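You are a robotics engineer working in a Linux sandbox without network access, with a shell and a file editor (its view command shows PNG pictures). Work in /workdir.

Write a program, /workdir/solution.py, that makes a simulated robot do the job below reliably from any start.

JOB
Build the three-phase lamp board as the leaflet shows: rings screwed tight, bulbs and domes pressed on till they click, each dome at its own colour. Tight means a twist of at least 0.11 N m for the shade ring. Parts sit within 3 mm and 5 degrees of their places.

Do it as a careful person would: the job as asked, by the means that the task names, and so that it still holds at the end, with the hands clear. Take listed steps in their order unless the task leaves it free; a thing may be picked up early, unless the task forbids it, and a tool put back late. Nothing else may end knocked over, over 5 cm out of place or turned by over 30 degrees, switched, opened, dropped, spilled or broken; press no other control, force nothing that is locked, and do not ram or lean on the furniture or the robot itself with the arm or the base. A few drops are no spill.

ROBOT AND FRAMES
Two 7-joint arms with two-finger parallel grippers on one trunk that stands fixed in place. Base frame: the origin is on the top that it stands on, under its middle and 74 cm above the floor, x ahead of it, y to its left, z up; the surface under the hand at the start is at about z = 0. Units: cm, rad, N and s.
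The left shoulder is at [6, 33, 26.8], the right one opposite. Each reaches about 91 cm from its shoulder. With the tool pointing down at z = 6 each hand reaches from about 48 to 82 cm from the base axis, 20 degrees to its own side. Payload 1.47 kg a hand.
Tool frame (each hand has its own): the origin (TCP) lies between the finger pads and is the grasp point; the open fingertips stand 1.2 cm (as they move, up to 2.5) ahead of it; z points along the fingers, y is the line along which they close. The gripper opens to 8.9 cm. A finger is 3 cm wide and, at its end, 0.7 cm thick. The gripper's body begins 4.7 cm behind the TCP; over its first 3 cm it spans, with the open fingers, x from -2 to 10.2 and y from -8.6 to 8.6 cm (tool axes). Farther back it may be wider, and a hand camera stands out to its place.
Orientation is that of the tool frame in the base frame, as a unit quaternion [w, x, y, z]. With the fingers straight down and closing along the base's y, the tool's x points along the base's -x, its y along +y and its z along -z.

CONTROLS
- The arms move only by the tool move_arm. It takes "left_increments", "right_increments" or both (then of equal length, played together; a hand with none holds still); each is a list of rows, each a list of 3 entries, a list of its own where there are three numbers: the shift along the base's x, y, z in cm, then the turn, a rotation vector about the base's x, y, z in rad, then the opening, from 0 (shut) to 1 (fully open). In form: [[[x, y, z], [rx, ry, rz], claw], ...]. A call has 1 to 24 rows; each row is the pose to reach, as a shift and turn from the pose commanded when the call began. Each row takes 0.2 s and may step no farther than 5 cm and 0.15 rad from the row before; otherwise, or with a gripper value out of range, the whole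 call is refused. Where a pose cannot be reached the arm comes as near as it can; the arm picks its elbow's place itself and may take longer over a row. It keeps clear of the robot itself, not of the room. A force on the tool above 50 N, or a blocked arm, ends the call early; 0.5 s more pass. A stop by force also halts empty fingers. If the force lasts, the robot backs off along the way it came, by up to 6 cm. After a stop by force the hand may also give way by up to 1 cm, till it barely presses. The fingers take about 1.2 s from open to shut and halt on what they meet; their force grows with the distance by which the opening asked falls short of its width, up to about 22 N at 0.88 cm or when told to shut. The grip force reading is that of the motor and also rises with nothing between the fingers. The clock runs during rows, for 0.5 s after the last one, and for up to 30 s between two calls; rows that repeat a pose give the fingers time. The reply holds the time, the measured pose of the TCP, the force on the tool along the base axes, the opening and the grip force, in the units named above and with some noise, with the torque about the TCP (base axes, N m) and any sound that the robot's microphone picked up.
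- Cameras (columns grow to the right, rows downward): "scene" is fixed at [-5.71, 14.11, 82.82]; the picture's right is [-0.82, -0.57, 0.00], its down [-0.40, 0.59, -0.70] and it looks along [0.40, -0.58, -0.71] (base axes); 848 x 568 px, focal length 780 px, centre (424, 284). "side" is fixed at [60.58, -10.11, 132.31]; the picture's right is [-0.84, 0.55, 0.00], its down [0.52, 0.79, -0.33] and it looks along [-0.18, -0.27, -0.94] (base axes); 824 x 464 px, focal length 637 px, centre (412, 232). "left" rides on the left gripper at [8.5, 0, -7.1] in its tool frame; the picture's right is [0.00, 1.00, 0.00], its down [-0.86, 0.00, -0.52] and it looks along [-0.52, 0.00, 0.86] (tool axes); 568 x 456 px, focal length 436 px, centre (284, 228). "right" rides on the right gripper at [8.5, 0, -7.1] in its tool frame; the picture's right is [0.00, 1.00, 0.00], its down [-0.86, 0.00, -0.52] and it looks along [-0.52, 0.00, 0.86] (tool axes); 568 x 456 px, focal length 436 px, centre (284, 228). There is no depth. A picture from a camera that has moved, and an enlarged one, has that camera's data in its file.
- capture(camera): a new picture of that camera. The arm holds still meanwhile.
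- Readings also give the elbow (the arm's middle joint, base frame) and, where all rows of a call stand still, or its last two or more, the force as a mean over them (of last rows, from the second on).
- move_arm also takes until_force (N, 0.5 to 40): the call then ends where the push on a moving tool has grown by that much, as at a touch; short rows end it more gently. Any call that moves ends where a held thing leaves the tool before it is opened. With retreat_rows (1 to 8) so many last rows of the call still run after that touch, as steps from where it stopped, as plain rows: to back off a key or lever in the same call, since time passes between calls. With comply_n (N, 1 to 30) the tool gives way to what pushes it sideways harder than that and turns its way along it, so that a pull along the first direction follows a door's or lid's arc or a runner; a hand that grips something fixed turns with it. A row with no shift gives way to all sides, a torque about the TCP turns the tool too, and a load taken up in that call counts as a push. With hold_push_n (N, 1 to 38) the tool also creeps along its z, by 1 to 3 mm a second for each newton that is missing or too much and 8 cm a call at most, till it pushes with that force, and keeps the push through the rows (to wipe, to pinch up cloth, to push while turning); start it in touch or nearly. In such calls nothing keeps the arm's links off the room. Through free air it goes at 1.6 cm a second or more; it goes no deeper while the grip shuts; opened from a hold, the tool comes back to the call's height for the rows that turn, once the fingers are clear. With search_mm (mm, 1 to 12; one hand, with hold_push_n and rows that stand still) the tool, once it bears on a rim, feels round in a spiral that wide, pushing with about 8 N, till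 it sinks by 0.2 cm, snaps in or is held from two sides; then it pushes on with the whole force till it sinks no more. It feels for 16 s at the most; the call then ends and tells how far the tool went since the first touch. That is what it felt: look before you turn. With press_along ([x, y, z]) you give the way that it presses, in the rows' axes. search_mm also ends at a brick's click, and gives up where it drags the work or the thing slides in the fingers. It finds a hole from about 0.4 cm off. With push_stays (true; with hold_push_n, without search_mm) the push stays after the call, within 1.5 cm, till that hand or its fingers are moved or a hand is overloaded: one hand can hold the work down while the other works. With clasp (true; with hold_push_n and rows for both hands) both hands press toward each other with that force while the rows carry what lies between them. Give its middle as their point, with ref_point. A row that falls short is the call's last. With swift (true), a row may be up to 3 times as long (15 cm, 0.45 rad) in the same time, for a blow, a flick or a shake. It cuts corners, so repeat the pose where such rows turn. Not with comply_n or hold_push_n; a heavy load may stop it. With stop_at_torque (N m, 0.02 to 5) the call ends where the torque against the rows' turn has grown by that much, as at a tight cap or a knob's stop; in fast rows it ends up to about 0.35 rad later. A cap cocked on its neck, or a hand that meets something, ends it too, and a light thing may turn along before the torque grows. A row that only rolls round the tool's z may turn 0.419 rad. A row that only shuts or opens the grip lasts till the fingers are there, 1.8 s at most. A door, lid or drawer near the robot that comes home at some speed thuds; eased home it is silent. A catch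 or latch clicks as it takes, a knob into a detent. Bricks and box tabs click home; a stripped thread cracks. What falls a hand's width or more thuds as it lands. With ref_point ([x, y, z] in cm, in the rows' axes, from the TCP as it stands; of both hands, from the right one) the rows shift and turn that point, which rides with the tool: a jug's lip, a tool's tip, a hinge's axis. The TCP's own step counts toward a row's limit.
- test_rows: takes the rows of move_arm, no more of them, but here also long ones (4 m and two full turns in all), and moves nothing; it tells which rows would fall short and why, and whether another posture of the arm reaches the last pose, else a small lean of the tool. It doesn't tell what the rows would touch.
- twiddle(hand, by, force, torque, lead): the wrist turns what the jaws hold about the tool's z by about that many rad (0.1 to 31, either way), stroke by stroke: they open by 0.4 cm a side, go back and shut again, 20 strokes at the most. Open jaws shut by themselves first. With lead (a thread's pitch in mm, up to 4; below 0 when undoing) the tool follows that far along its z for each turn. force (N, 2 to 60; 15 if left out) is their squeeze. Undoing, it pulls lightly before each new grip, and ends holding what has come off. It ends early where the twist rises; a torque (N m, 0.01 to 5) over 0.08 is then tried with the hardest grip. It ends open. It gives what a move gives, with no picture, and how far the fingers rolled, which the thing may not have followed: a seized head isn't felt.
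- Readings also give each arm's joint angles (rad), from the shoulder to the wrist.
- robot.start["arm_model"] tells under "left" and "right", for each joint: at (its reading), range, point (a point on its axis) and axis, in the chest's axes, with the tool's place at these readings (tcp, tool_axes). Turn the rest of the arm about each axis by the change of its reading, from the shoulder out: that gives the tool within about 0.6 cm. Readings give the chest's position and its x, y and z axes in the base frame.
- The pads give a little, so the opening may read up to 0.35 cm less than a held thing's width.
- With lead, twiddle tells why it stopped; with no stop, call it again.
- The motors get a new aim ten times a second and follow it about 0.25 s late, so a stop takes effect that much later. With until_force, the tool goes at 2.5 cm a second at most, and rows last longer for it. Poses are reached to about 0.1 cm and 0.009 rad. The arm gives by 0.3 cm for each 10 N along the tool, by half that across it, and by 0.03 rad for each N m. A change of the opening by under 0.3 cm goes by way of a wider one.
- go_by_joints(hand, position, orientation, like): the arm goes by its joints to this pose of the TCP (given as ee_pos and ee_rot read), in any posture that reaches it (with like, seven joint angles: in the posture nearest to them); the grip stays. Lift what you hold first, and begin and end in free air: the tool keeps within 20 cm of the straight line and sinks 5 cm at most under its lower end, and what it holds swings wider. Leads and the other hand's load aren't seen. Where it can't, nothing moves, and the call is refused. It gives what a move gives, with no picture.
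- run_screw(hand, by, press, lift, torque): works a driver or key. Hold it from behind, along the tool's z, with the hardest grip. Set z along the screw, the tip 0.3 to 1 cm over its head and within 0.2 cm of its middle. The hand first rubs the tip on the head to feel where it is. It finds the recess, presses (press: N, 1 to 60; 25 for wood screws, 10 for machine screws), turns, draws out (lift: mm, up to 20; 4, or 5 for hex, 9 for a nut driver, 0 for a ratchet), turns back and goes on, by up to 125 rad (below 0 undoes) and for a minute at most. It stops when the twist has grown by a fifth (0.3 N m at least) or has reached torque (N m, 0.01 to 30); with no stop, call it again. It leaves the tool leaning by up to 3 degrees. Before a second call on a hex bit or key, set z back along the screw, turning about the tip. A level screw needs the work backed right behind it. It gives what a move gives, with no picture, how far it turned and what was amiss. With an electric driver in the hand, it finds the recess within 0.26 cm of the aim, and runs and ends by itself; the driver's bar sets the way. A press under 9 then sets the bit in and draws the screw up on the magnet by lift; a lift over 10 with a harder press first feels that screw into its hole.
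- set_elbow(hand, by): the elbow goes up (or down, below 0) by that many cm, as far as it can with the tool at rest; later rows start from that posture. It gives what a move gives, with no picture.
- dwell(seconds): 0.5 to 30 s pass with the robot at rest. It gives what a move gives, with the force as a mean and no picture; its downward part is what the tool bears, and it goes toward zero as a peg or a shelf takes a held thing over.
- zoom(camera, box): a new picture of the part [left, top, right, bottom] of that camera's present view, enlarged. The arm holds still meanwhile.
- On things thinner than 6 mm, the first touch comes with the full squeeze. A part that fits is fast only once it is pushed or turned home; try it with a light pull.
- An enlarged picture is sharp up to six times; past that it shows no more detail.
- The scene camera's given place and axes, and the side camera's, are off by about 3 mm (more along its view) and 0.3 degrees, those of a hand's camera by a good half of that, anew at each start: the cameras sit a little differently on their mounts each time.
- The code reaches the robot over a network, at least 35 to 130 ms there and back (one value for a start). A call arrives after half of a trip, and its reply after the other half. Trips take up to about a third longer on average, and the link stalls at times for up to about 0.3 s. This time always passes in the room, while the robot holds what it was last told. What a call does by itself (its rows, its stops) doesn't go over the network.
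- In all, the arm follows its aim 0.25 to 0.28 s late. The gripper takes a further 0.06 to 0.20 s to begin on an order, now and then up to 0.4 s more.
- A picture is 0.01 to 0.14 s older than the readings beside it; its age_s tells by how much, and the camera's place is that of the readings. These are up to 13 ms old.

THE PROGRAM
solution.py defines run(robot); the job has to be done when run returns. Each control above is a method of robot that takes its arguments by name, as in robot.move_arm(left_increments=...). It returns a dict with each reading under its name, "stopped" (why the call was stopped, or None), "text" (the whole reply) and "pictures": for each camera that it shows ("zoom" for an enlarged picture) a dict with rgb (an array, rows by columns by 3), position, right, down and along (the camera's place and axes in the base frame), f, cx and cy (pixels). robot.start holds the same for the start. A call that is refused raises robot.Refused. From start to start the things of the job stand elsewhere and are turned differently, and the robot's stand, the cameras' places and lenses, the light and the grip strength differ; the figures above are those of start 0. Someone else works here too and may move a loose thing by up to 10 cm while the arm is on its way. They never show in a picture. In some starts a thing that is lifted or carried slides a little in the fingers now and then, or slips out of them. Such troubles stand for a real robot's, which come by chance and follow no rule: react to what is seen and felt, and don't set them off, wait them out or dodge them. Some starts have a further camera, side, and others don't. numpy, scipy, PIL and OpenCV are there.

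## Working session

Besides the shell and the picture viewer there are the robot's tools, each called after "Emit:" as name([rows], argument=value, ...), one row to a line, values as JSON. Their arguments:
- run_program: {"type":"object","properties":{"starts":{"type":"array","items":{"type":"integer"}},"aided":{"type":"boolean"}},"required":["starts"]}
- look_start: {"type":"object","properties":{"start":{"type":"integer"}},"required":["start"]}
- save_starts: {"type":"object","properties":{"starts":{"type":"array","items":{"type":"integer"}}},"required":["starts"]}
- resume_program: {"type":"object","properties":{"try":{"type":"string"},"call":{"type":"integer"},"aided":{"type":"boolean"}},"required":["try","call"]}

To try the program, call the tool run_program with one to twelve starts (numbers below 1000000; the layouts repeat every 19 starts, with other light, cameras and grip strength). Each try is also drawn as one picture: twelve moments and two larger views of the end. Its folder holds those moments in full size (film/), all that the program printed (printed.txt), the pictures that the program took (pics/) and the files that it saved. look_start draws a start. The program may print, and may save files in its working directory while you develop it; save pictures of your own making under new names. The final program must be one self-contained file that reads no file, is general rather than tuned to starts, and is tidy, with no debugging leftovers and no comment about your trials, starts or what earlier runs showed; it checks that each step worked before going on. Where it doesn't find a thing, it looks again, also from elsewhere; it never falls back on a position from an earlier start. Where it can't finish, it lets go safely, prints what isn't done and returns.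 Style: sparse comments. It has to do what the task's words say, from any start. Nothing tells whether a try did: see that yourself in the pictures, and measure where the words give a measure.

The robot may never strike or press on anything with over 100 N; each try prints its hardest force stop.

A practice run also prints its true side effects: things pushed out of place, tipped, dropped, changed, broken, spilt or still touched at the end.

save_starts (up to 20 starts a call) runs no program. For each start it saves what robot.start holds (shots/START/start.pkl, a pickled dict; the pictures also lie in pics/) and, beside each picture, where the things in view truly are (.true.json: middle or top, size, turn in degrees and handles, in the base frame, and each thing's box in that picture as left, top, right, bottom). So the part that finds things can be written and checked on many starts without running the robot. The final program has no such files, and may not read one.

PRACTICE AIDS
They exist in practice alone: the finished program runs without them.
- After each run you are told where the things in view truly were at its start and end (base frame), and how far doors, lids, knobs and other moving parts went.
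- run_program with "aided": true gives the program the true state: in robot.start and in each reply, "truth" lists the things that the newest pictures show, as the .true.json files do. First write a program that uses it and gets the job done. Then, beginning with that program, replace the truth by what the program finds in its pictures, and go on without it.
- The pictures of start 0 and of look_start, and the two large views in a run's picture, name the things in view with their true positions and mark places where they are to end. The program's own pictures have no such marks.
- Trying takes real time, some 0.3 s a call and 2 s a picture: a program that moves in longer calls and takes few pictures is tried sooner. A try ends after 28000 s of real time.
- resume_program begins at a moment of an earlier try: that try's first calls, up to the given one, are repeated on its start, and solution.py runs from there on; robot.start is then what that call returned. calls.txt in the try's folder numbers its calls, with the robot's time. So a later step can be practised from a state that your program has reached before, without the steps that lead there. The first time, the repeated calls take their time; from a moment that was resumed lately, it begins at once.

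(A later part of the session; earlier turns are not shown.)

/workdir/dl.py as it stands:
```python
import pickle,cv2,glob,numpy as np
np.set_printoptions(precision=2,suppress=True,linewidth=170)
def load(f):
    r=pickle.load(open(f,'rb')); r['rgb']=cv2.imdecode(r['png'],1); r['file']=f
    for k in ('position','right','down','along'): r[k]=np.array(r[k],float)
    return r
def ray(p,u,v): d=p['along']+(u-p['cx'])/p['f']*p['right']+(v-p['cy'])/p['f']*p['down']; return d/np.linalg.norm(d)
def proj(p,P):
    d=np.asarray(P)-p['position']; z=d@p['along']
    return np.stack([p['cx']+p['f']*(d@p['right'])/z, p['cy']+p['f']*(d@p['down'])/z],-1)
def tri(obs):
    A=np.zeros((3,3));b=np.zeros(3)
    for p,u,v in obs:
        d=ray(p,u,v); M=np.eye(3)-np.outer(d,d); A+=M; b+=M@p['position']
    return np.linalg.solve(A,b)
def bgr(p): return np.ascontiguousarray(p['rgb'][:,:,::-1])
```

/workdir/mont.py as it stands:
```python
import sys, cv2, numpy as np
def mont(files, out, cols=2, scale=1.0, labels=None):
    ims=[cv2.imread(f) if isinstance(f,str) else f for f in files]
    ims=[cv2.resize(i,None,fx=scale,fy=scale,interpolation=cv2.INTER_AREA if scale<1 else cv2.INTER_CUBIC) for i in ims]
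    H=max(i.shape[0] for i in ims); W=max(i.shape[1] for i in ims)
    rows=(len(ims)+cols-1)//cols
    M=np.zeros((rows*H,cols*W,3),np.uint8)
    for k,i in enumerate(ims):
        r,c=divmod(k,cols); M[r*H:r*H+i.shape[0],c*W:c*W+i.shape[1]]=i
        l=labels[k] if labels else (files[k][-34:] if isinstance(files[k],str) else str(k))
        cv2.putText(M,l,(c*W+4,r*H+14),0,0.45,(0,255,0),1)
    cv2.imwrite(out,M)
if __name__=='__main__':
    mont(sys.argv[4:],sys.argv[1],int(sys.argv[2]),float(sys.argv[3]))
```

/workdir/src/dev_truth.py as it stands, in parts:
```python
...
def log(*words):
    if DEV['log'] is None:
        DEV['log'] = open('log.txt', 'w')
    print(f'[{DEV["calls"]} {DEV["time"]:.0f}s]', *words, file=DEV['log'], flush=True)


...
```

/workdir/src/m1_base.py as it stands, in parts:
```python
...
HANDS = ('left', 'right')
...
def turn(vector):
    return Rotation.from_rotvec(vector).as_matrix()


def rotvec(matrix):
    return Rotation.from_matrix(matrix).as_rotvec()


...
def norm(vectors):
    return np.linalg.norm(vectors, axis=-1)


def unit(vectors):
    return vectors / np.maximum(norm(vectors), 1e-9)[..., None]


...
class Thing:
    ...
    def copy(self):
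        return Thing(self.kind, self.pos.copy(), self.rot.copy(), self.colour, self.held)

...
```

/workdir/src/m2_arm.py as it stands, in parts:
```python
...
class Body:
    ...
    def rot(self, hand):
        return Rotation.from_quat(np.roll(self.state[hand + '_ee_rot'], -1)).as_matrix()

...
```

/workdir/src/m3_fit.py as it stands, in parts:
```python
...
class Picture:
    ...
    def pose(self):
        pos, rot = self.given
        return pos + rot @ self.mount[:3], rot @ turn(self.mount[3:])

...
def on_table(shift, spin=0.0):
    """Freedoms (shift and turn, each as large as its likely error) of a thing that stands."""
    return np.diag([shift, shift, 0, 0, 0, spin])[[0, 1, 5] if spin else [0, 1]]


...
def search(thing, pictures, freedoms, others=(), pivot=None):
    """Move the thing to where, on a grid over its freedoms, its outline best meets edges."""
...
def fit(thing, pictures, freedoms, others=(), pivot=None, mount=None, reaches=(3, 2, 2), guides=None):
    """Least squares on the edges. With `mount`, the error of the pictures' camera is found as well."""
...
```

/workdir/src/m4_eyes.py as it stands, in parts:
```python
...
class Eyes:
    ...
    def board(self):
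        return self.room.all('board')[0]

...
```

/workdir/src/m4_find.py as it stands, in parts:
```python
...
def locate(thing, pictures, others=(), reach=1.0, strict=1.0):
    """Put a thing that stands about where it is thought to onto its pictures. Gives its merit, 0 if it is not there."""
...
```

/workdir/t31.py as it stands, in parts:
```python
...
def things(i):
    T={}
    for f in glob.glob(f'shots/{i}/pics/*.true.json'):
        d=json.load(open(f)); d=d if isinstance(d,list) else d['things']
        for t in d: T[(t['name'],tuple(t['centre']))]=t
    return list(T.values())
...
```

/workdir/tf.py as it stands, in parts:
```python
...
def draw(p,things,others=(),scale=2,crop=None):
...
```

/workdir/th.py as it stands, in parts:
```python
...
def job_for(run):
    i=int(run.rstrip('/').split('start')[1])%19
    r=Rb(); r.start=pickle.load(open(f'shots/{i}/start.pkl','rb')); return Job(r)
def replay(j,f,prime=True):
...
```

```bash
cd /workdir && grep -B22 -A26 "TROUBLE" runs/034_start55/log.txt | cut -c1-200; echo ======; grep -B10 -A16 "TROUBLE" runs/034_start105/log.txt | cut -c1-200
```

```text
[119 171s]   confirm [0.99 1.   1.   0.02] [0.   0.04 0.  ] ring [31.19 -1.82  0.  ] yaw 0.0 tilt 0.0 | err [-0.01  0.08  0.  ] yaw 57.0 tilt 0
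[122 175s]     grip [-0.1   0.06 -0.01] F=[0.3, -0.1, -0.3] Mz=0.0 w=3.84 z=2.63
[128 182s]   board [0.99 0.39 1.   0.03] moved [ 0. -0.  0.] board [ 34.72 -21.66   0.  ] yaw -89.0 tilt 0.0 | err [ 0.02 -0.06 -0.  ] yaw -89.0 tilt 0
[128 182s]   hold False 0.98 0.8 [0.03 0.05 0.02] [-0.08  0.03 -0.  ] ring [ 34.58 -15.67  13.14] yaw -104.1 tilt 0.2 | err [-0.02  0.03 -0.06] yaw 59.0 tilt 1
[132 187s]   board [0.96 0.27 1.   0.03] moved [ 0.01 -0.03  0.  ] board [ 34.73 -21.7    0.  ] yaw -89.0 tilt 0.0 | err [ 0.03 -0.1  -0.  ] yaw -89.0 tilt 0
[132 187s]   hold False 0.96 0.8 [ 0.02 -0.03  0.04] [-0.05 -0.01 -0.01] ring [ 34.63 -15.63   7.59] yaw -104.1 tilt 0.4 | err [ 0.03  0.06 -0.11] yaw 59.0 tilt 1
[133 188s]     lower [-0.    0.04  2.12] F=[-0.7, 0.3, 0.1] Mz=0.03 w=3.84 z=9.61
[134 190s]     lower [0.02 0.05 1.75] F=[0.1, -0.3, -0.3] Mz=0.0 w=3.84 z=9.24
[135 191s]     lower [0.04 0.02 1.17] F=[-1.4, -0.5, 0.1] Mz=0.0 w=3.84 z=8.66
[136 192s]     lower [-0.05 -0.05  1.23] F=[0.0, -0.5, 0.0] Mz=-0.03 w=3.84 z=8.72
[137 193s]     lower [-0.05 -0.07  0.85] F=[0.9, 0.5, -0.3] Mz=0.01 w=3.84 z=8.34
[137 193s]     insert [-0.05 -0.07  0.85] F=[0.9, 0.5, -0.3] Mz=0.01 w=3.84 z=8.34
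[138 195s]     insert [ 0.05 -0.16  0.82] F=[-0.6, 1.3, 7.4] Mz=0.01 w=3.84 z=8.31
[139 212s]        move_arm {'the left tool went since the first touch': [0.02, 0.03, -0.01]}
[139 212s]     insert [ 0.07 -0.14  0.81] F=[-0.2, 2.2, 8.5] Mz=-0.03 w=3.84 z=8.3
[140 214s]     insert [ 0.08 -0.15  0.81] F=[-1.2, -0.3, 6.7] Mz=0.03 w=3.84 z=8.3
[141 230s]        move_arm {'the left tool went since the first touch': [0.04, 0.0, 0.0]}
[141 230s]     insert [ 0.1  -0.12  0.82] F=[-0.4, 0.1, 8.5] Mz=-0.05 w=3.84 z=8.31
[142 232s]     insert [ 0.1  -0.13  0.82] F=[0.7, 0.4, 6.1] Mz=-0.01 w=3.84 z=8.31
[143 249s]        move_arm {'the left tool went since the first touch': [0.03, 0.02, -0.01]}
[143 249s]     insert [ 0.13 -0.11  0.81] F=[1.0, -1.0, 8.1] Mz=0.01 w=3.84 z=8.3
[144 251s]     insert [ 0.12 -0.11  0.81] F=[0.3, -0.2, 7.5] Mz=0.04 w=3.84 z=8.3
[144 251s] TROUBLE the ring does not go on
[145 253s] STEP fit ('ring', -6.0)
[148 256s]   board [0.96 0.39 1.   0.03] moved [-0.24 -0.2   0.  ] board [ 34.49 -21.9    0.  ] yaw -90.4 tilt 0.0 | err [-0.01  0.   -0.  ] yaw -91.0 tilt 0
[148 256s]   hold False 0.99 0.79 [ 0.01  0.01 -0.08] [-0.02  0.04 -0.02] ring [ 34.6  -15.69  13.28] yaw -104.3 tilt 0.3 | err [ 0.    0.01 -0.02] yaw 59.0 tilt 0
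[155 262s]   board [0.96 0.27 1.   0.03] moved [-0.01  0.    0.  ] board [ 34.48 -21.89   0.  ] yaw -90.4 tilt 0.0 | err [-0.02  0.01 -0.  ] yaw -91.0 tilt 0
[155 262s]   hold False 0.99 0.79 [0.01 0.   0.  ] [ 0.01 -0.    0.  ] ring [ 34.52 -15.93   7.57] yaw -104.3 tilt 0.2 | err [ 0.02 -0.03 -0.03] yaw 59.0 tilt 0
[156 264s]     lower [ 0.01 -0.04  2.07] F=[0.3, 0.9, 0.4] Mz=0.01 w=3.84 z=9.49
[157 265s]     lower [ 0.01 -0.05  1.76] F=[-0.2, 0.4, 0.0] Mz=0.01 w=3.84 z=9.18
[158 267s]     lower [0.03 0.02 1.27] F=[-0.2, -0.5, -0.4] Mz=-0.02 w=3.84 z=8.69
[159 268s]     lower [-0.05 -0.04  1.04] F=[-0.4, -0.2, 0.5] Mz=0.02 w=3.84 z=8.46
[160 270s]     lower [ 0.01  0.08 -0.02] F=[-0.1, -0.5, 0.0] Mz=-0.04 w=3.84 z=7.4
[160 270s]     insert [ 0.01  0.08 -0.02] F=[-0.1, -0.5, 0.0] Mz=-0.04 w=3.84 z=7.4
[165 275s]   board [0.98 0.41 1.   0.03] moved [0.01 0.03 0.  ] board [ 34.49 -21.86   0.  ] yaw -90.4 tilt 0.0 | err [-0.01 -0.06 -0.  ] yaw -91.0 tilt 0
[165 275s]   check 0.97 0.9 0.75 0.15 [0.05] ring [ 34.53 -15.88   4.85] yaw -90.4 tilt 0.0 | err [-0.07 -0.08  0.05] yaw 59.0 tilt 0
[165 275s] STEP tighten ('ring', -6.0)
[169 278s]   board [0.97 0.4  1.   0.03] moved [ 0.01 -0.01  0.  ] board [ 34.5  -21.87   0.  ] yaw -90.4 tilt 0.0 | err [ 0.   -0.07 -0.  ] yaw -91.0 tilt 0
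[175 291s]     stroke 1.9 False F=[-2.6, 2.9, 5.7] Mz=0.02 w=3.88 z=7.25
[181 305s]     stroke 3.8 False F=[-0.3, 2.2, 7.2] Mz=0.05 w=3.96 z=7.22
[186 318s]     stroke 5.7 False F=[0.8, -0.1, 5.5] Mz=0.02 w=3.96 z=7.19
[191 331s]     stroke 7.6 False F=[0.4, 2.8, 5.2] Mz=-0.03 w=3.87 z=7.17
[196 344s]     stroke 9.5 False F=[0.8, -0.7, 5.3] Mz=0.01 w=4.01 z=7.1
[201 357s]     stroke 11.4 False F=[1.8, 0.6, 5.2] Mz=-0.01 w=3.93 z=7.29
[206 369s]     stroke 12.6 True F=[-0.5, -0.7, 0.0] Mz=-0.07 w=3.88 z=7.2
[210 375s]     snug F=[-2.3, 5.7, 8.7] Mz=0.12 w=3.94 z=7.25
[211 376s]     snug F=[-3.6, 3.4, 9.2] Mz=0.05 w=3.94 z=7.22
[212 377s]     snug F=[-2.1, 1.8, 7.3] Mz=0.08 w=3.89 z=7.17
[213 378s]     snug F=[-3.5, 1.8, 9.6] Mz=0.24 w=3.89 z=7.15
======
[239 404s]   grasp ring [22.21  0.95  0.  ] right 3.4 [0.   0.   2.64] 5.3 [0. 0. 1.] [ 1.13 -0.22 -0.    2.49 -0.    0.87  1.13]
[243 407s]   refine FAILED [0.01 1.   1.   0.3 ] ring [22.21  0.95  0.  ] yaw 0.0 tilt 0.0 | err [3.51 6.35 0.  ] yaw -78.0 tilt 0 BIGERR
[243 407s]   found again ring [24.11 13.53  0.  ] yaw 0.0 tilt 0.0 | err [ 5.41 18.93  0.  ] yaw -78.0 tilt 0 BIGERR
[243 407s]   grasp ring [24.11 13.53  0.  ] right 3.0 [0.   0.   2.64] 5.3 [0. 0. 1.] [ 1.2   0.17  0.    2.04 -0.    0.93  2.51]
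[247 412s]   refine [0.93 0.21 1.   0.1 ] ring [24.88 12.74  0.  ] yaw 0.0 tilt 0.0 | err [ 6.18 18.14  0.  ] yaw -78.0 tilt 0 BIGERR
[247 412s]   grasp ring [24.88 12.74  0.  ] right 2.9 [0.   0.   2.64] 5.3 [0. 0. 1.] [ 1.18  0.16  0.    2.06 -0.    0.93 -0.39]
[251 419s]   refine FAILED [0.63 0.48 0.6  0.07] ring [24.88 12.74  0.  ] yaw 0.0 tilt 0.0 | err [ 6.18 18.14  0.  ] yaw -78.0 tilt 0 BIGERR
[251 419s]   found again ring [25.21  9.24  0.  ] yaw 0.0 tilt 0.0 | err [ 6.51 14.64  0.  ] yaw -78.0 tilt 0 BIGERR
[251 419s]   grasp ring [25.21  9.24  0.  ] right 2.9 [0.   0.   2.64] 5.3 [0. 0. 1.] [ 1.14  0.06  0.    2.18 -0.    0.9  -0.69]
[255 423s]   refine FAILED [0.94 0.25 0.   0.09] ring [25.21  9.24  0.  ] yaw 0.0 tilt 0.0 | err [ 6.51 14.64  0.  ] yaw -78.0 tilt 0 BIGERR
[255 423s] TROUBLE the ring is not where it was
[273 445s]   board [0.89 0.6  1.   0.03] moved [-0.08  0.01  0.  ] board [ 35.62 -18.72   0.  ] yaw -97.6 tilt 0.0 | err [-0.08  0.08 -0.  ] yaw -98.0 tilt 0
[273 445s]   stock MISSING  stand 1
[273 445s]   stock reddome [24.99 11.33  0.  ] yaw 0.0 tilt 0.0 | err [-0.21  0.03 -0.05] yaw 150.0 tilt 0
[273 445s]   stock yellowdome [45.58  8.5   0.  ] yaw 0.0 tilt 0.0 | err [-0.12  0.   -0.05] yaw 55.0 tilt 0
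[273 445s]   stock bluedome [29.36  5.32  0.  ] yaw 0.0 tilt 0.0 | err [-0.14  0.02 -0.05] yaw 18.0 tilt 0
[273 445s]   stock bulb [ 49.43 -11.21   0.  ] yaw 0.0 tilt 0.0 | err [-0.07  0.09  0.03] yaw -74.0 tilt 0
[273 445s]   stock bulb [ 50.04 -19.23   0.  ] yaw 0.0 tilt 0.0 | err [-0.06  0.07  0.03] yaw -7.0 tilt 0
[273 445s]   stock bulb [ 49.22 -25.36   0.4 ] yaw 0.0 tilt 0.0 | err [-0.18  0.04  0.43] yaw -66.0 tilt 0 BIGERR
[273 445s]   stock ring [18.72 -5.27  0.  ] yaw 0.0 tilt 0.0 | err [0.02 0.13 0.  ] yaw -78.0 tilt 0
[273 445s]   stock MISSING  bow 1
[305 496s]   board [0.82 0.43 1.   0.02] moved [ 0.01 -0.    0.  ] board [ 35.63 -18.72   0.  ] yaw -97.5 tilt 0.0 | err [-0.07  0.08 -0.  ] yaw -98.0 tilt 0
[305 496s]   stock stand [ 25.96 -37.99   0.  ] yaw 163.7 tilt 0.0
[305 496s]   stock reddome [24.99 11.31  0.  ] yaw 0.0 tilt 0.0 | err [-0.21  0.01 -0.05] yaw 150.0 tilt 0
[305 496s]   stock yellowdome [45.59  8.51  0.  ] yaw 0.0 tilt 0.0 | err [-0.11  0.01 -0.05] yaw 55.0 tilt 0
[305 496s]   stock bluedome [29.37  5.35  0.  ] yaw 0.0 tilt 0.0 | err [-0.13  0.05 -0.05] yaw 18.0 tilt 0
[305 496s]   stock bulb [ 49.44 -11.25   0.  ] yaw 0.0 tilt 0.0 | err [-0.06  0.05  0.03] yaw -74.0 tilt 0
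```

```bash
cd /workdir && python3 - <<'EOF'
import glob,re,numpy as np,collections
d=collections.defaultdict(list)
for f in glob.glob('runs/03[24]_*/log.txt'):
    for l in open(f):
        m=re.search(r'  (refine|confirm) \[([^\]]*)\].*?(plate|ring|bulb|dome|bow) \[',l)
        if m and 'BIGERR' not in l:
            d[m[1],m[3]].append([float(x) for x in m[2].split()])
for k,v in sorted(d.items()):
    v=np.array(v); print(k,len(v),'share',np.sort(v[:,0])[:4],'vis',np.sort(v[:,1])[:4],'col',np.sort(v[:,2])[:4])
d=collections.defaultdict(list)
for f in glob.glob('runs/03[24]_*/log.txt'):
    for l in open(f):
        m=re.search(r'  hold (True|False) ([\d.]+) ([\d.]+).*?(plate|ring|bulb|dome|bow) \[',l)
        if m: d[m[1],m[4]].append([float(m[2]),float(m[3])])
        m=re.search(r'  check ([\d.]+) ([\d.]+) ([\d.]+).*?(plate|ring|bulb|dome|bow) \[',l)
        if m: d['check',m[4]].append([float(m[1]),float(m[3])])
for k,v in sorted(d.items()):
    v=np.array(v); print(k,len(v),'share',np.sort(v[:,0])[:5],'vis/col',np.sort(v[:,1])[:4])
EOF
```

```text
('confirm', 'bow') 23 share [0.81 0.82 0.86 0.88] vis [0.32 0.36 0.36 0.38] col [0.83 0.83 0.91 0.92]
('confirm', 'bulb') 49 share [0.7  0.73 0.76 0.77] vis [0.78 0.81 0.81 0.81] col [0.47 0.47 0.5  0.53]
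('confirm', 'dome') 69 share [0.77 0.8  0.8  0.81] vis [0.9  0.94 1.   1.  ] col [0.75 0.78 0.78 0.81]
('confirm', 'plate') 24 share [0.89 0.89 0.91 0.94] vis [0.3  0.49 0.49 0.5 ] col [0.75 0.75 0.75 0.75]
('confirm', 'ring') 69 share [0.87 0.87 0.91 0.92] vis [0.96 1.   1.   1.  ] col [0.84 0.88 0.97 0.97]
('refine', 'bow') 23 share [0.89 0.9  0.9  0.91] vis [0.37 0.5  0.5  0.53] col [1. 1. 1. 1.]
('refine', 'bulb') 49 share [0.73 0.75 0.76 0.8 ] vis [1. 1. 1. 1.] col [0.78 0.88 1.   1.  ]
('refine', 'dome') 70 share [0.86 0.94 0.95 0.96] vis [1. 1. 1. 1.] col [0.84 0.84 0.84 0.88]
('refine', 'plate') 24 share [0.91 0.91 0.92 0.94] vis [0.43 0.6  0.6  0.6 ] col [1. 1. 1. 1.]
('refine', 'ring') 74 share [0.92 0.94 0.94 0.95] vis [1. 1. 1. 1.] col [1. 1. 1. 1.]
('False', 'bow') 23 share [0.81 0.83 0.85 0.86 0.86] vis/col [0.26 0.28 0.28 0.29]
('False', 'bulb') 138 share [0.63 0.72 0.73 0.73 0.73] vis/col [0.38 0.4  0.42 0.42]
('False', 'dome') 138 share [0.64 0.65 0.65 0.67 0.69] vis/col [0.37 0.37 0.38 0.39]
('False', 'plate') 47 share [0.76 0.79 0.8  0.8  0.83] vis/col [0.2  0.21 0.33 0.34]
('False', 'ring') 141 share [0.22 0.53 0.6  0.6  0.71] vis/col [0.72 0.79 0.79 0.79]
('True', 'bow') 28 share [0.79 0.81 0.82 0.85 0.85] vis/col [0.28 0.29 0.3  0.3 ]
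('True', 'ring') 4 share [0.52 0.95 0.98 0.98] vis/col [0.84 0.86 0.9  0.91]
('check', 'bow') 23 share [0.82 0.85 0.86 0.86 0.87] vis/col [1. 1. 1. 1.]
('check', 'plate') 23 share [0.93 0.93 0.94 0.96 0.97] vis/col [1. 1. 1. 1.]
('check', 'ring') 138 share [0.85 0.86 0.87 0.89 0.89] vis/col [0.59 0.62 0.62 0.69]
```

```bash
cd /workdir && grep -H -A3 -E "hold (False|True) 0\.([0-5][0-9]?|6|61) .*ring" runs/03[24]_*/log.txt | cut -c1-250
```

```text
runs/032_start48/log.txt:[189 308s]   hold False 0.22 0.8 [-0.01 -0.02 -0.06] [-0. -0.  0.] ring [ 35.84 -18.84  13.29] yaw -98.2 tilt 0.3 | err [0.24 0.26 0.09] yaw 125.0 tilt 1 BIGERR
runs/032_start48/log.txt:[189 308s]   hold True 0.52 0.86 [ 0.25  0.17 -0.09] [-0.9   5.72  0.07] ring [ 35.61 -19.07  13.32] yaw -98.2 tilt 6.0 | err [0.03 0.09 0.12] yaw 125.0 tilt 1
runs/032_start48/log.txt-[189 308s] TROUBLE the ring is not seen in the fingers
runs/032_start48/log.txt-[189 308s] STEP fit ('ring', 0.0)
runs/032_start48/log.txt-[191 310s]   board [0.94 0.54 1.   0.03] moved [ 0.01 -0.02  0.  ] board [ 35.73 -18.86   0.  ] yaw -98.2 tilt 0.0 | err [-0.07  0.04 -0.  ] yaw -98.0 tilt 0
--
runs/034_start106/log.txt:[101 153s]   hold False 0.53 0.9 [-0.02 -0.08  0.07] [-0.03  0.01  0.01] ring [ 31.66 -13.56  13.14] yaw -89.9 tilt 0.2 | err [ 0.06 -0.16 -0.06] yaw -178.0 tilt 0
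runs/034_start106/log.txt-[101 153s]   hold True 0.95 0.91 [-0.2  -0.06  0.23] [-0.24  0.67 -0.  ] ring [ 31.64 -13.38  12.99] yaw -89.9 tilt 0.9 | err [ 0.04  0.03 -0.22] yaw -178.0 tilt 0
runs/034_start106/log.txt-[104 158s]   board [0.76 0.27 1.   0.04] moved [-0.03 -0.01  0.  ] board [ 31.42 -19.57   0.  ] yaw -90.9 tilt 0.0 | err [ 0.02  0.03 -0.  ] yaw -90.0 tilt 0
runs/034_start106/log.txt-[104 158s]   hold False 0.93 0.91 [-0.01  0.    0.01] [-0.02  0.03  0.  ] ring [ 31.47 -13.6    7.6 ] yaw -90.4 tilt 0.2 | err [ 0.07  0.1  -0.2 ] yaw -179.0 tilt 1
--
runs/034_start106/log.txt:[181 294s]   hold False 0.6 0.84 [-0.01 -0.02  0.04] [ 0.02 -0.01  0.01] ring [ 31.7  -19.64  13.17] yaw -90.7 tilt 0.0 | err [ 0.   -0.14 -0.03] yaw -25.0 tilt 0
runs/034_start106/log.txt-[181 294s]   hold True 0.98 0.84 [-0.22 -0.03  0.21] [-0.26  0.75 -0.  ] ring [ 31.71 -19.44  13.  ] yaw -90.6 tilt 0.8 | err [ 0.02  0.07 -0.2 ] yaw -25.0 tilt 0
runs/034_start106/log.txt-[185 299s]   board [0.69 0.5  1.   0.03] moved [ 0.02 -0.02  0.  ] board [ 31.64 -19.75   0.  ] yaw -91.1 tilt 0.0 | err [ 0.14 -0.05 -0.  ] yaw -91.0 tilt 0
runs/034_start106/log.txt-[185 299s]   hold False 0.93 0.89 [-0.01 -0.03  0.  ] [-0.03  0.01  0.01] ring [ 31.64 -19.66   7.64] yaw -90.8 tilt 0.4 | err [ 0.04  0.04 -0.16] yaw -25.0 tilt 1
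--
runs/034_start106/log.txt:[271 444s]   hold False 0.6 0.9 [-0.02 -0.09  0.1 ] [-0.05  0.03  0.01] ring [ 31.7  -25.89  13.12] yaw -106.3 tilt 0.1 | err [ 0.1  -0.09 -0.08] yaw -167.0 tilt 0
runs/034_start106/log.txt-[271 444s]   hold True 0.98 0.9 [-0.2  -0.07  0.27] [0.07 0.43 0.02] ring [ 31.73 -25.71  12.95] yaw -106.3 tilt 0.4 | err [ 0.13  0.1  -0.25] yaw -167.0 tilt 0
runs/034_start106/log.txt-[274 448s]   board [0.73 0.46 1.   0.04] moved [-0.14  0.11  0.  ] board [ 31.62 -19.8    0.  ] yaw -89.4 tilt 0.0 | err [ 0.02  0.1  -0.  ] yaw -90.0 tilt 0
runs/034_start106/log.txt-[274 448s]   hold False 0.98 0.89 [-0.01  0.03 -0.  ] [-0.04  0.01 -0.01] ring [ 31.61 -25.96   7.68] yaw -106.3 tilt 0.3 | err [ 0.11  0.04 -0.22] yaw -167.0 tilt 0
```

```bash
cd /workdir && grep -h "calibrated" runs/034_*/log.txt | cut -c1-190; sed -n 1,50p runs/034_start106/log.txt | grep -v -E "stock|lower" | cut -c1-220
```

```text
[40 68s]   calibrated right 4 [ 0.07  0.16 -0.22] [-0.02  0.   -0.05] 0.98 board [ 34.38 -16.27   0.  ] yaw -93.5 tilt 0.0 | err [-0.02  0.03  0.  ] yaw -93.0 tilt 0
[59 106s]   calibrated left 4 [-0.07  0.1  -0.16] [-0.19 -0.26  0.11] 0.98 board [ 34.3  -16.27   0.  ] yaw -93.6 tilt 0.0 | err [-0.1   0.03  0.  ] yaw -93.0 tilt 0
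[33 57s]   calibrated right 4 [-0.12  0.04 -0.04] [-0.22 -0.13 -0.06] 0.98 board [ 32.28 -16.82   0.  ] yaw -91.3 tilt 0.0 | err [-0.02 -0.02 -0.  ] yaw -91.0 tilt 0
[52 92s]   calibrated left 4 [-0.05 -0.33 -0.01] [-0.36 -0.02  0.05] 0.97 board [ 32.31 -16.87   0.  ] yaw -91.2 tilt 0.0 | err [ 0.01 -0.07 -0.  ] yaw -91.0 tilt 0
[32 53s]   calibrated right 4 [ 0.1  -0.1   0.11] [-0.08 -0.08  0.17] 0.98 board [ 35.39 -19.22   0.  ] yaw -89.5 tilt 0.0 | err [-0.01 -0.02 -0.  ] yaw -89.0 tilt 0
[35 57s]   calibrated right 4 [ 0.18 -0.13 -0.38] [-0.28  0.01  0.01] 0.98 board [ 34.64 -21.17   0.  ] yaw -92.5 tilt 0.0 | err [ 0.04  0.03 -0.  ] yaw -93.0 tilt 0
[55 96s]   calibrated left 4 [ 0.12 -0.04  0.41] [-0.18  0.12  0.14] 0.97 board [ 34.64 -21.24   0.  ] yaw -92.6 tilt 0.0 | err [ 0.04 -0.04 -0.  ] yaw -93.0 tilt 0
[34 54s]   calibrated right 4 [-0.12 -0.04 -0.18] [-0.02 -0.02  0.23] 0.98 board [ 34.63 -23.25   0.  ] yaw -87.8 tilt 0.0 | err [ 0.03  0.05 -0.  ] yaw -88.0 tilt 0
[54 96s]   calibrated left 4 [-0.07 -0.15 -0.07] [-0.22  0.17  0.16] 0.96 board [ 34.65 -23.18   0.  ] yaw -87.7 tilt 0.0 | err [ 0.05  0.12 -0.  ] yaw -88.0 tilt 0
[34 55s]   calibrated right 4 [-0.1  -0.03 -0.16] [-0.05 -0.01 -0.  ] 0.98 board [ 35.71 -18.69   0.  ] yaw -97.7 tilt 0.0 | err [ 0.01  0.01 -0.  ] yaw -98.0 tilt 0
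[32 53s]   calibrated right 4 [ 0.05 -0.2  -0.03] [-0.11  0.03  0.08] 0.99 board [ 31.4  -19.51   0.  ] yaw -90.4 tilt 0.0 | err [ 0.   -0.01 -0.  ] yaw -90.0 tilt 0
[50 90s]   calibrated left 4 [-0.07 -0.11 -0.39] [-0.33  0.02  0.02] 0.85 board [ 31.5  -19.57   0.  ] yaw -90.4 tilt 0.0 | err [ 0.1  -0.07 -0.  ] yaw -90.0 tilt 0
[35 58s]   calibrated right 4 [ 0.18 -0.05 -0.11] [-0.02 -0.03 -0.1 ] 0.97 board [ 34.56 -18.39   0.  ] yaw -88.4 tilt 0.0 | err [-0.04  0.01 -0.  ] yaw -88.0 tilt 0
[54 94s]   calibrated left 4 [-0.01 -0.2  -0.25] [-0.16  0.06  0.14] 0.96 board [ 34.6  -18.43   0.  ] yaw -88.4 tilt 0.0 | err [ 0.   -0.03 -0.  ] yaw -88.0 tilt 0
[32 58s]   calibrated right 4 [ 0.07 -0.09 -0.24] [-0.07 -0.04  0.05] 0.97 board [ 31.66 -14.3    0.  ] yaw -97.7 tilt 0.0 | err [-0.04 -0.   -0.  ] yaw -98.0 tilt 0
[53 97s]   calibrated left 4 [ 0.08  0.06 -0.29] [-0.1  -0.01  0.08] 0.97 board [ 31.6  -14.34   0.  ] yaw -97.6 tilt 0.0 | err [-0.1  -0.04 -0.  ] yaw -98.0 tilt 0
[35 62s]   calibrated right 4 [-0.01 -0.05 -0.26] [-0.05 -0.12 -0.14] 0.98 board [ 29.92 -12.32   0.  ] yaw -84.8 tilt 0.0 | err [ 0.02 -0.02 -0.  ] yaw -85.0 tilt 0
[53 99s]   calibrated left 4 [ 0.05 -0.01 -0.12] [-0.06 -0.06 -0.  ] 0.98 board [ 29.98 -12.3    0.  ] yaw -84.7 tilt 0.0 | err [ 0.08  0.   -0.  ] yaw -85.0 tilt 0
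[62 82s]   calibrated right 4 [-0.09  0.03  0.03] [-0.29  0.06  0.17] 0.97 board [ 34.7  -30.62   0.  ] yaw -90.2 tilt 0.0 | err [ 0.   -0.02  0.  ] yaw -90.0 tilt 0
[59 80s]   calibrated right 4 [-0.12 -0.16  0.42] [-0.2  -0.08 -0.18] 0.97 board [ 34.74 -21.65   0.  ] yaw -89.2 tilt 0.0 | err [ 0.04 -0.05 -0.  ] yaw -89.0 tilt 0
[79 122s]   calibrated left 4 [-0.04  0.07 -0.38] [-0.02 -0.01  0.08] 0.96 board [ 34.7 -21.7   0. ] yaw -89.1 tilt 0.0 | err [-0.  -0.1 -0. ] yaw -89.0 tilt 0
[0 0s] STEP explore ()
[0 0s]   room -46.75 66.8 [[-40.8, 8.0, 47.8], [-42.5, -41.0, 63.6], [-41.8, -40.0, 60.6], [-40.8, -39.0, 57.6], [-39.8, -38.2, 55.6], [-39.0, -37.2, 54.0], [-38.0, -36.0, 50.0], [23.2, 54.2, 46.3], [53.5, 70.2, 44.0]]
[18 22s]   room -46.75 66.8 [[-40.8, 8.0, 47.8], [-42.5, -41.0, 63.6], [-41.8, -40.0, 60.6], [-40.8, -39.0, 57.6], [-39.8, -37.0, 55.3], [-37.8, -36.0, 50.0], [23.2, 54.2, 46.3], [53.5, 70.2, 44.0]]
[32 53s]   calibrated right 4 [ 0.05 -0.2  -0.03] [-0.11  0.03  0.08] 0.99 board [ 31.4  -19.51   0.  ] yaw -90.4 tilt 0.0 | err [ 0.   -0.01 -0.  ] yaw -90.0 tilt 0
[32 53s]   labels {-6.0: 'red', 0.0: 'yellow', 6.0: 'blue'}
[32 53s] STEP fit ('plate', 0.0)
[32 53s]   grasp plate [ 20.59 -15.43   1.2 ] left 1.7 [0.   0.   1.71] 7.2 [0. 0. 1.] [ 1.28  0.21  0.    2.02 -0.    0.91 -0.38]
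[50 90s]   calibrated left 4 [-0.07 -0.11 -0.39] [-0.33  0.02  0.02] 0.85 board [ 31.5  -19.57   0.  ] yaw -90.4 tilt 0.0 | err [ 0.1  -0.07 -0.  ] yaw -90.0 tilt 0
[54 96s]   refine [0.95 0.71 1.   0.04] plate [ 20.57 -15.53   1.2 ] yaw 84.6 tilt 0.0 | err [ 0.07 -0.03  0.  ] yaw -95.0 tilt 0
[57 99s]   confirm [0.89 0.6  1.   0.02] [ 0.07 -0.06  0.  ] plate [ 20.64 -15.59   1.2 ] yaw 84.4 tilt 0.0 | err [ 0.14 -0.09  0.  ] yaw -95.0 tilt 0
[57 99s]   height plate [ 20.62 -15.39   1.  ] yaw 84.6 tilt 0.0 | err [ 0.12  0.11 -0.2 ] yaw -95.0 tilt 0
[59 104s]     grip [-0.06 -0.11  0.08] F=[-0.2, -0.2, 1.0] Mz=0.0 w=5.59 z=2.99
[64 109s]   board [0.89 0.11 1.   0.07] moved [-0.08  0.05  0.  ] board [ 31.42 -19.52   0.  ] yaw -90.4 tilt 0.0 | err [ 0.02 -0.02 -0.  ] yaw -90.0 tilt 0
[64 109s]   hold False 0.76 0.49 [ 0.01 -0.02  0.12] [-0.02  0.03  0.33] plate [ 31.57 -19.61  13.04] yaw -90.7 tilt 0.0 | err [ 0.07 -0.01 -0.16] yaw -90.0 tilt 0
[68 113s]   board FAILED [0.66 0.36 1.   0.04] board [ 31.42 -19.52   0.  ] yaw -90.4 tilt 0.0 | err [ 0.02 -0.02 -0.  ] yaw -90.0 tilt 0
[72 116s]   board [0.77 0.11 1.   0.07] moved [ 0.03 -0.    0.  ] board [ 31.44 -19.53   0.  ] yaw -90.3 tilt 0.0 | err [ 0.04 -0.03 -0.  ] yaw -90.0 tilt 0
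[72 116s]   hold False 0.89 0.49 [-0.02 -0.02  0.18] [-0.09  0.03 -0.07] plate [ 31.46 -19.53  13.  ] yaw -90.4 tilt 0.1 | err [ 0.06  0.07 -0.3 ] yaw -90.0 tilt 0 BIGERR
[75 120s]   board [0.73 0.37 1.   0.03] moved [-0.03 -0.01  0.  ] board [ 31.42 -19.54   0.  ] yaw -90.1 tilt 0.0 | err [ 0.02 -0.04 -0.  ] yaw -90.0 tilt 0
[75 120s]   hold False 0.94 0.49 [ 0.01 -0.03  0.01] [ 0.02 -0.28 -0.13] plate [ 31.45 -19.53   7.57] yaw -90.3 tilt 0.4 | err [ 0.05  0.07 -0.33] yaw -90.0 tilt 0 BIGERR
[80 128s]     insert [-0.03 -0.01  0.08] F=[1.3, 0.5, 0.1] Mz=-0.04 w=5.59 z=6.19
[85 132s]   board [0.86 0.73 1.   0.03] moved [ 0.05 -0.09  0.  ] board [ 31.47 -19.63   0.  ] yaw -90.3 tilt 0.0 | err [ 0.07 -0.03 -0.  ] yaw -90.0 tilt 0
[85 132s]   check 0.94 0.59 1.0 0.07 [0.11 0.05] plate [ 31.48 -19.61   4.08] yaw -90.1 tilt 0.2 | err [ 0.08 -0.01  0.08] yaw -90.0 tilt 0
[85 132s] STEP fit ('ring', -6.0)
[85 132s]   grasp ring [36.36  1.43  0.  ] left 3.6 [0.   0.   2.64] 5.3 [0. 0. 1.] [ 0.81 -0.02  0.    2.27 -0.    0.89 -0.5 ]
[90 139s]   refine [0.99 1.   1.   0.05] ring [36.47  1.39  0.  ] yaw 0.0 tilt 0.0 | err [-0.03 -0.01  0.  ] yaw -163.0 tilt 0
[93 142s]   confirm [0.96 1.   1.   0.02] [ 0.07 -0.16  0.  ] ring [36.53  1.23  0.  ] yaw 0.0 tilt 0.0 | err [ 0.03 -0.17  0.  ] yaw -163.0 tilt 0
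[96 146s]     grip [-0.04 -0.01 -0.03] F=[0.7, -0.2, 0.2] Mz=0.02 w=4.01 z=2.61
[101 153s]   board [0.86 0.4  1.   0.04] moved [-0.02  0.08  0.  ] board [ 31.45 -19.55   0.  ] yaw -90.4 tilt 0.0 | err [ 0.05  0.05 -0.  ] yaw -90.0 tilt 0
[101 153s]   hold False 0.53 0.9 [-0.02 -0.08  0.07] [-0.03  0.01  0.01] ring [ 31.66 -13.56  13.14] yaw -89.9 tilt 0.2 | err [ 0.06 -0.16 -0.06] yaw -178.0 tilt 0
[101 153s]   hold True 0.95 0.91 [-0.2  -0.06  0.23] [-0.24  0.67 -0.  ] ring [ 31.64 -13.38  12.99] yaw -89.9 tilt 0.9 | err [ 0.04  0.03 -0.22] yaw -178.0 tilt 0
[104 158s]   board [0.76 0.27 1.   0.04] moved [-0.03 -0.01  0.  ] board [ 31.42 -19.57   0.  ] yaw -90.9 tilt 0.0 | err [ 0.02  0.03 -0.  ] yaw -90.0 tilt 0
[104 158s]   hold False 0.93 0.91 [-0.01  0.    0.01] [-0.02  0.03  0.  ] ring [ 31.47 -13.6    7.6 ] yaw -90.4 tilt 0.2 | err [ 0.07  0.1  -0.2 ] yaw -179.0 tilt 1
```

```bash
cd /workdir && cat > t39.py <<'EOF'
from th import *
import tf
run=sys.argv[1]; cam=sys.argv[2]
j=job_for(run); fs=[f for f in sorted(glob.glob(run+'/d*_calib.pkl')) if pickle.load(open(f,'rb'))['camera']==cam][:4]
pics=[replay(j,f) for f in fs]
m=pickle.load(open(sorted(glob.glob(run+'/d*.pkl'))[-1],'rb'))['mounts'][cam].copy()
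for p in pics: p.mount=m
B=j.board.copy(); oth=j.room.things[1:]
print(m, pics[0].f)
for r in ((2,),(4,3,2,2),(6,4,3,2,2),(8,6,4,3,2,2)):
    mt=fit(B,pics,on_table(0.5,0.05),oth,None,m,r); print(r,m[:3],np.degrees(m[3:]),round(mt.share,3),B.pos)
for p in pics:
    b=B.copy(); mt=fit(b,[p],np.diag([.5,.5,.5,.02,.02,.02]),oth,reaches=(4,3,2,2)); print(round(mt.share,2),b.pos-B.pos,np.degrees(rotvec(b.rot@B.rot.T)))
mont([draw(p,[B],oth,2) for p in pics],'v/a.png',2,0.7)
EOF
python3 t39.py runs/034_start106 left
```

```text
[-0.07 -0.11 -0.39 -0.01  0.    0.  ] 435.8
(2,) [-0.1  -0.1  -0.58] [-0.32  0.1   0.15] 0.8 [ 31.43 -19.52   0.  ]
(4, 3, 2, 2) [-0.05 -0.05 -0.73] [-0.2  -0.07 -0.  ] 0.989 [ 31.45 -19.55   0.  ]
(6, 4, 3, 2, 2) [-0.05 -0.05 -0.73] [-0.2  -0.07 -0.  ] 0.989 [ 31.45 -19.55   0.  ]
(8, 6, 4, 3, 2, 2) [-0.05 -0.05 -0.73] [-0.2  -0.07 -0.  ] 0.989 [ 31.45 -19.55   0.  ]
0.99 [-0.01 -0.   -0.02] [-0.03 -0.02  0.07]
1.0 [-0.  0.  0.] [ 0.01  0.06 -0.02]
0.96 [-0.02 -0.    0.01] [ 0.05  0.18 -0.05]
1.0 [-0.01 -0.    0.01] [-0.05  0.1   0.11]
```

View /workdir/v/a.png

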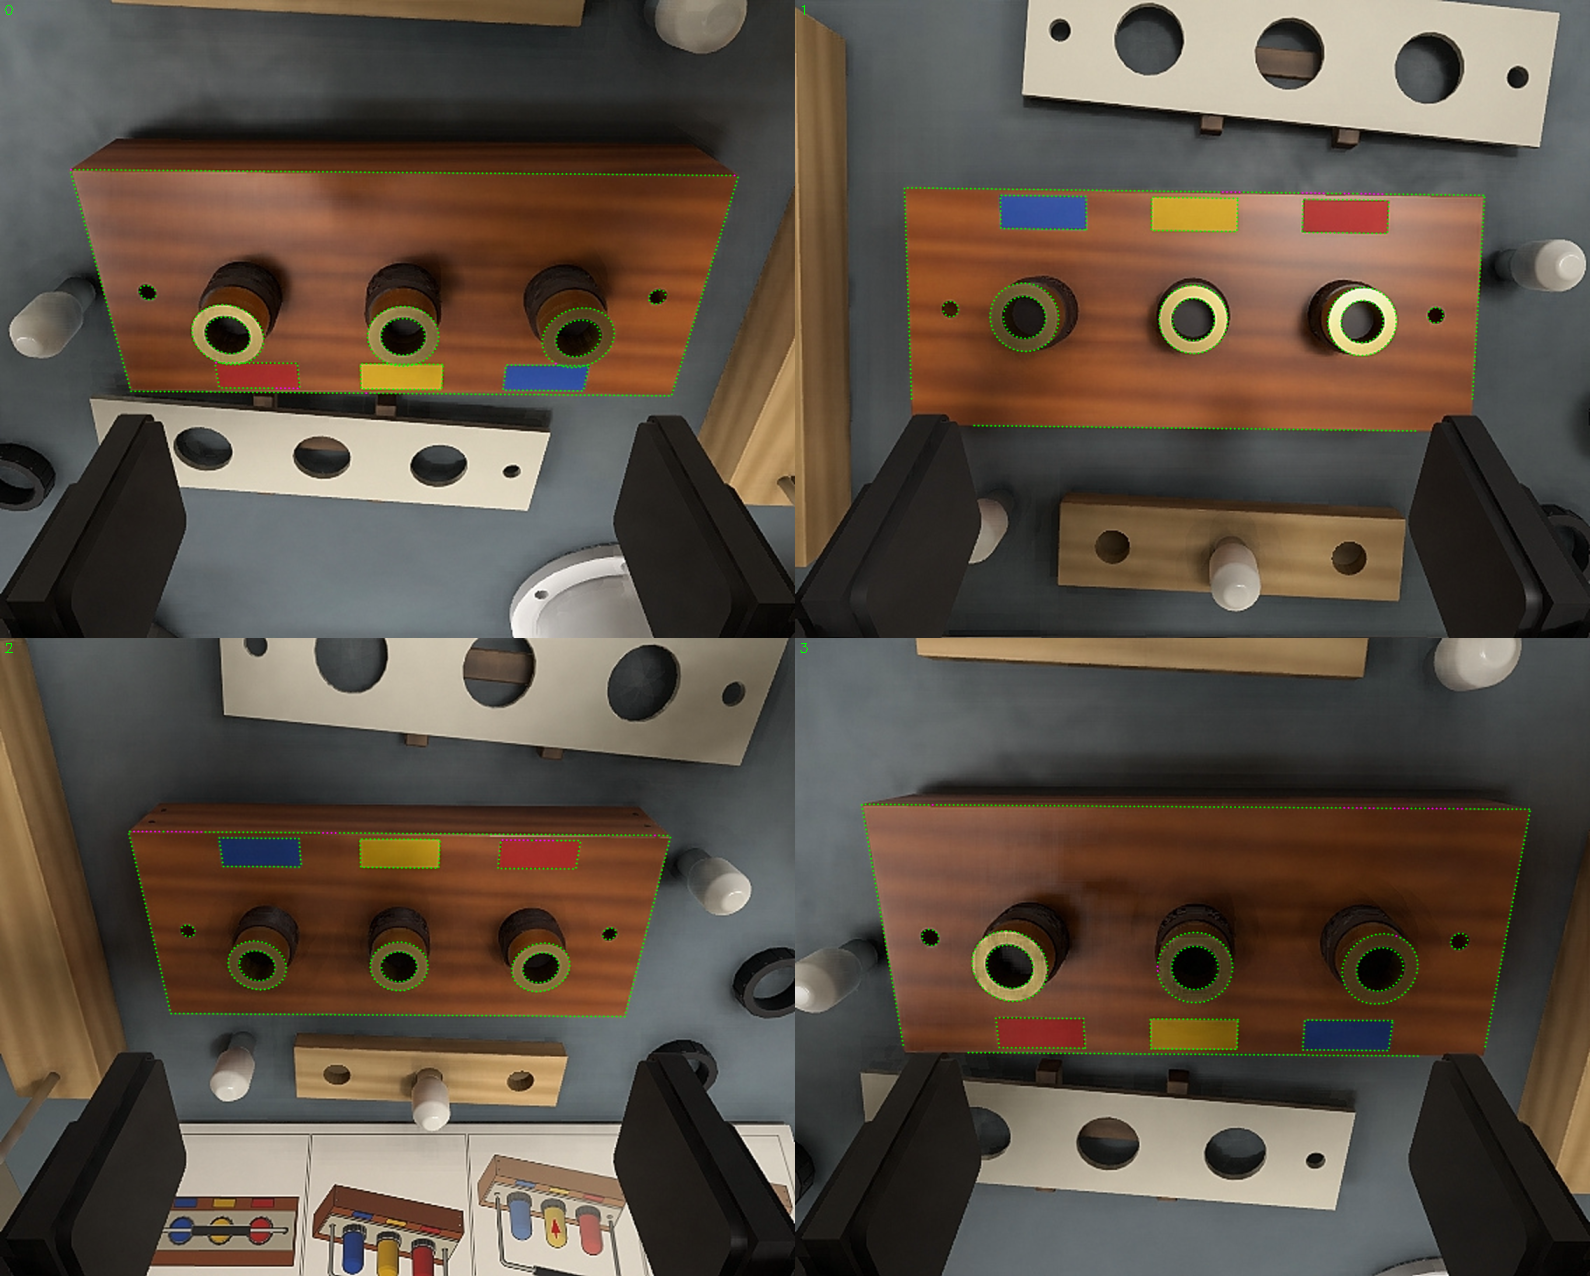

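```bash
cd /workdir && cat > t40.py <<'EOF'
from th import *
import tf
rng=np.random.default_rng(1)
def calib(pics,B,mount,variant):
    guides={}
    for p in pics:
        g=B.copy()
        if variant==0:
            if locate(g,[p],[],1.5,0.5): guides[p]=g
        else:
            search(g,[p],on_table(1.5,0.05))
            mt=fit(g,[p],np.diag([.5,.5,.8,0,0,.05])[[0,1,2,5]],reaches=(10,8,6,4,3,2))
            if mt.share>0.6: guides[p]=g
    if len(guides)<len(pics): return None
    probe=B.copy()
    for reaches,guide in (((10,),guides),((4,3,2,2) if variant==0 else (6,4,3,2,2),None)):
        mt=fit(probe,pics,on_table(0.5,0.05),[],None,mount,reaches,guide)
    return mt.share
res={0:[],1:[]}
for run in sys.argv[1:]:
  for cam in HANDS:
    j=job_for(run); fs=[f for f in sorted(glob.glob(run+'/d*_calib.pkl')) if pickle.load(open(f,'rb'))['camera']==cam][:4]
    if not fs: continue
    pics=[replay(j,f) for f in fs]; B=j.board.copy()
    m=pickle.load(open(sorted(glob.glob(run+'/d*.pkl'))[-1],'rb'))['mounts'][cam].copy()
    for p in pics: p.mount=m
    fit(B,pics,on_table(0.5,0.05),[],None,m,(6,4,3,2,2)); true=m.copy()
    given=[p.pose() for p in pics]
    for k in range(3):
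        e=np.r_[rng.normal(0,.25,2),rng.choice([-1,1])*rng.uniform(.6,1.1),rng.normal(0,.005,3)]
        for variant in (0,1):
            m=np.zeros(6)
            for p,(pos,rot) in zip(pics,given):
                r0=rot@turn(e[3:]).T; p.given=(pos-r0@e[:3],r0); p.mount=m
            s=calib(pics,B,m,variant)
            res[variant].append((s or 0,norm((m-e)[:3])))
for v in res:
    a=np.array(res[v]); print(v,len(a),'share',np.sort(a[:,0])[:8],'err',np.sort(a[:,1])[-8:])
EOF
time python3 t40.py runs/034_start10* runs/034_start55
```

```text
0 60 share [0.53 0.59 0.61 0.62 0.64 0.64 0.64 0.65] err [0.87 0.88 0.93 0.95 1.04 1.07 1.1  1.17]
1 60 share [0.   0.   0.   0.76 0.96 0.96 0.96 0.96] err [0.05 0.06 0.07 0.07 0.46 1.01 1.1  1.22]
real	2m37.861s
user	3m15.761s
sys	0m16.798s
```

```bash
cd /workdir && python3 - <<'EOF'
s=open('t40.py').read()
s=s.replace("""        if variant==0:
            if locate(g,[p],[],1.5,0.5): guides[p]=g
        else:
            search(g,[p],on_table(1.5,0.05))
""","""        if 1:
            search(g,[p],on_table(1.5,0.05))
            if variant==0:
                search(g,[p],np.c_[np.diag([.5,.5,1.2]),np.zeros((3,3))])
            else:
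                ray=unit(g.pos-p.pose()[0])
                search(g,[p],np.vstack([on_table(0.6,0.015),np.r_[1.3*ray,0,0,0]]))
""").replace("(4,3,2,2) if variant==0 else (6,4,3,2,2)","(6,4,3,2,2)")
open('t40.py','w').write(s)
EOF
time python3 t40.py runs/034_start10* runs/034_start55
```

```text
0 60 share [0.96 0.96 0.96 0.96 0.96 0.96 0.96 0.96] err [0.04 0.04 0.04 0.05 0.05 0.06 0.07 0.07]
1 60 share [0.96 0.96 0.96 0.96 0.96 0.96 0.96 0.96] err [0.04 0.04 0.04 0.05 0.05 0.06 0.07 0.07]
real	4m7.873s
user	5m3.824s
sys	0m23.877s
```

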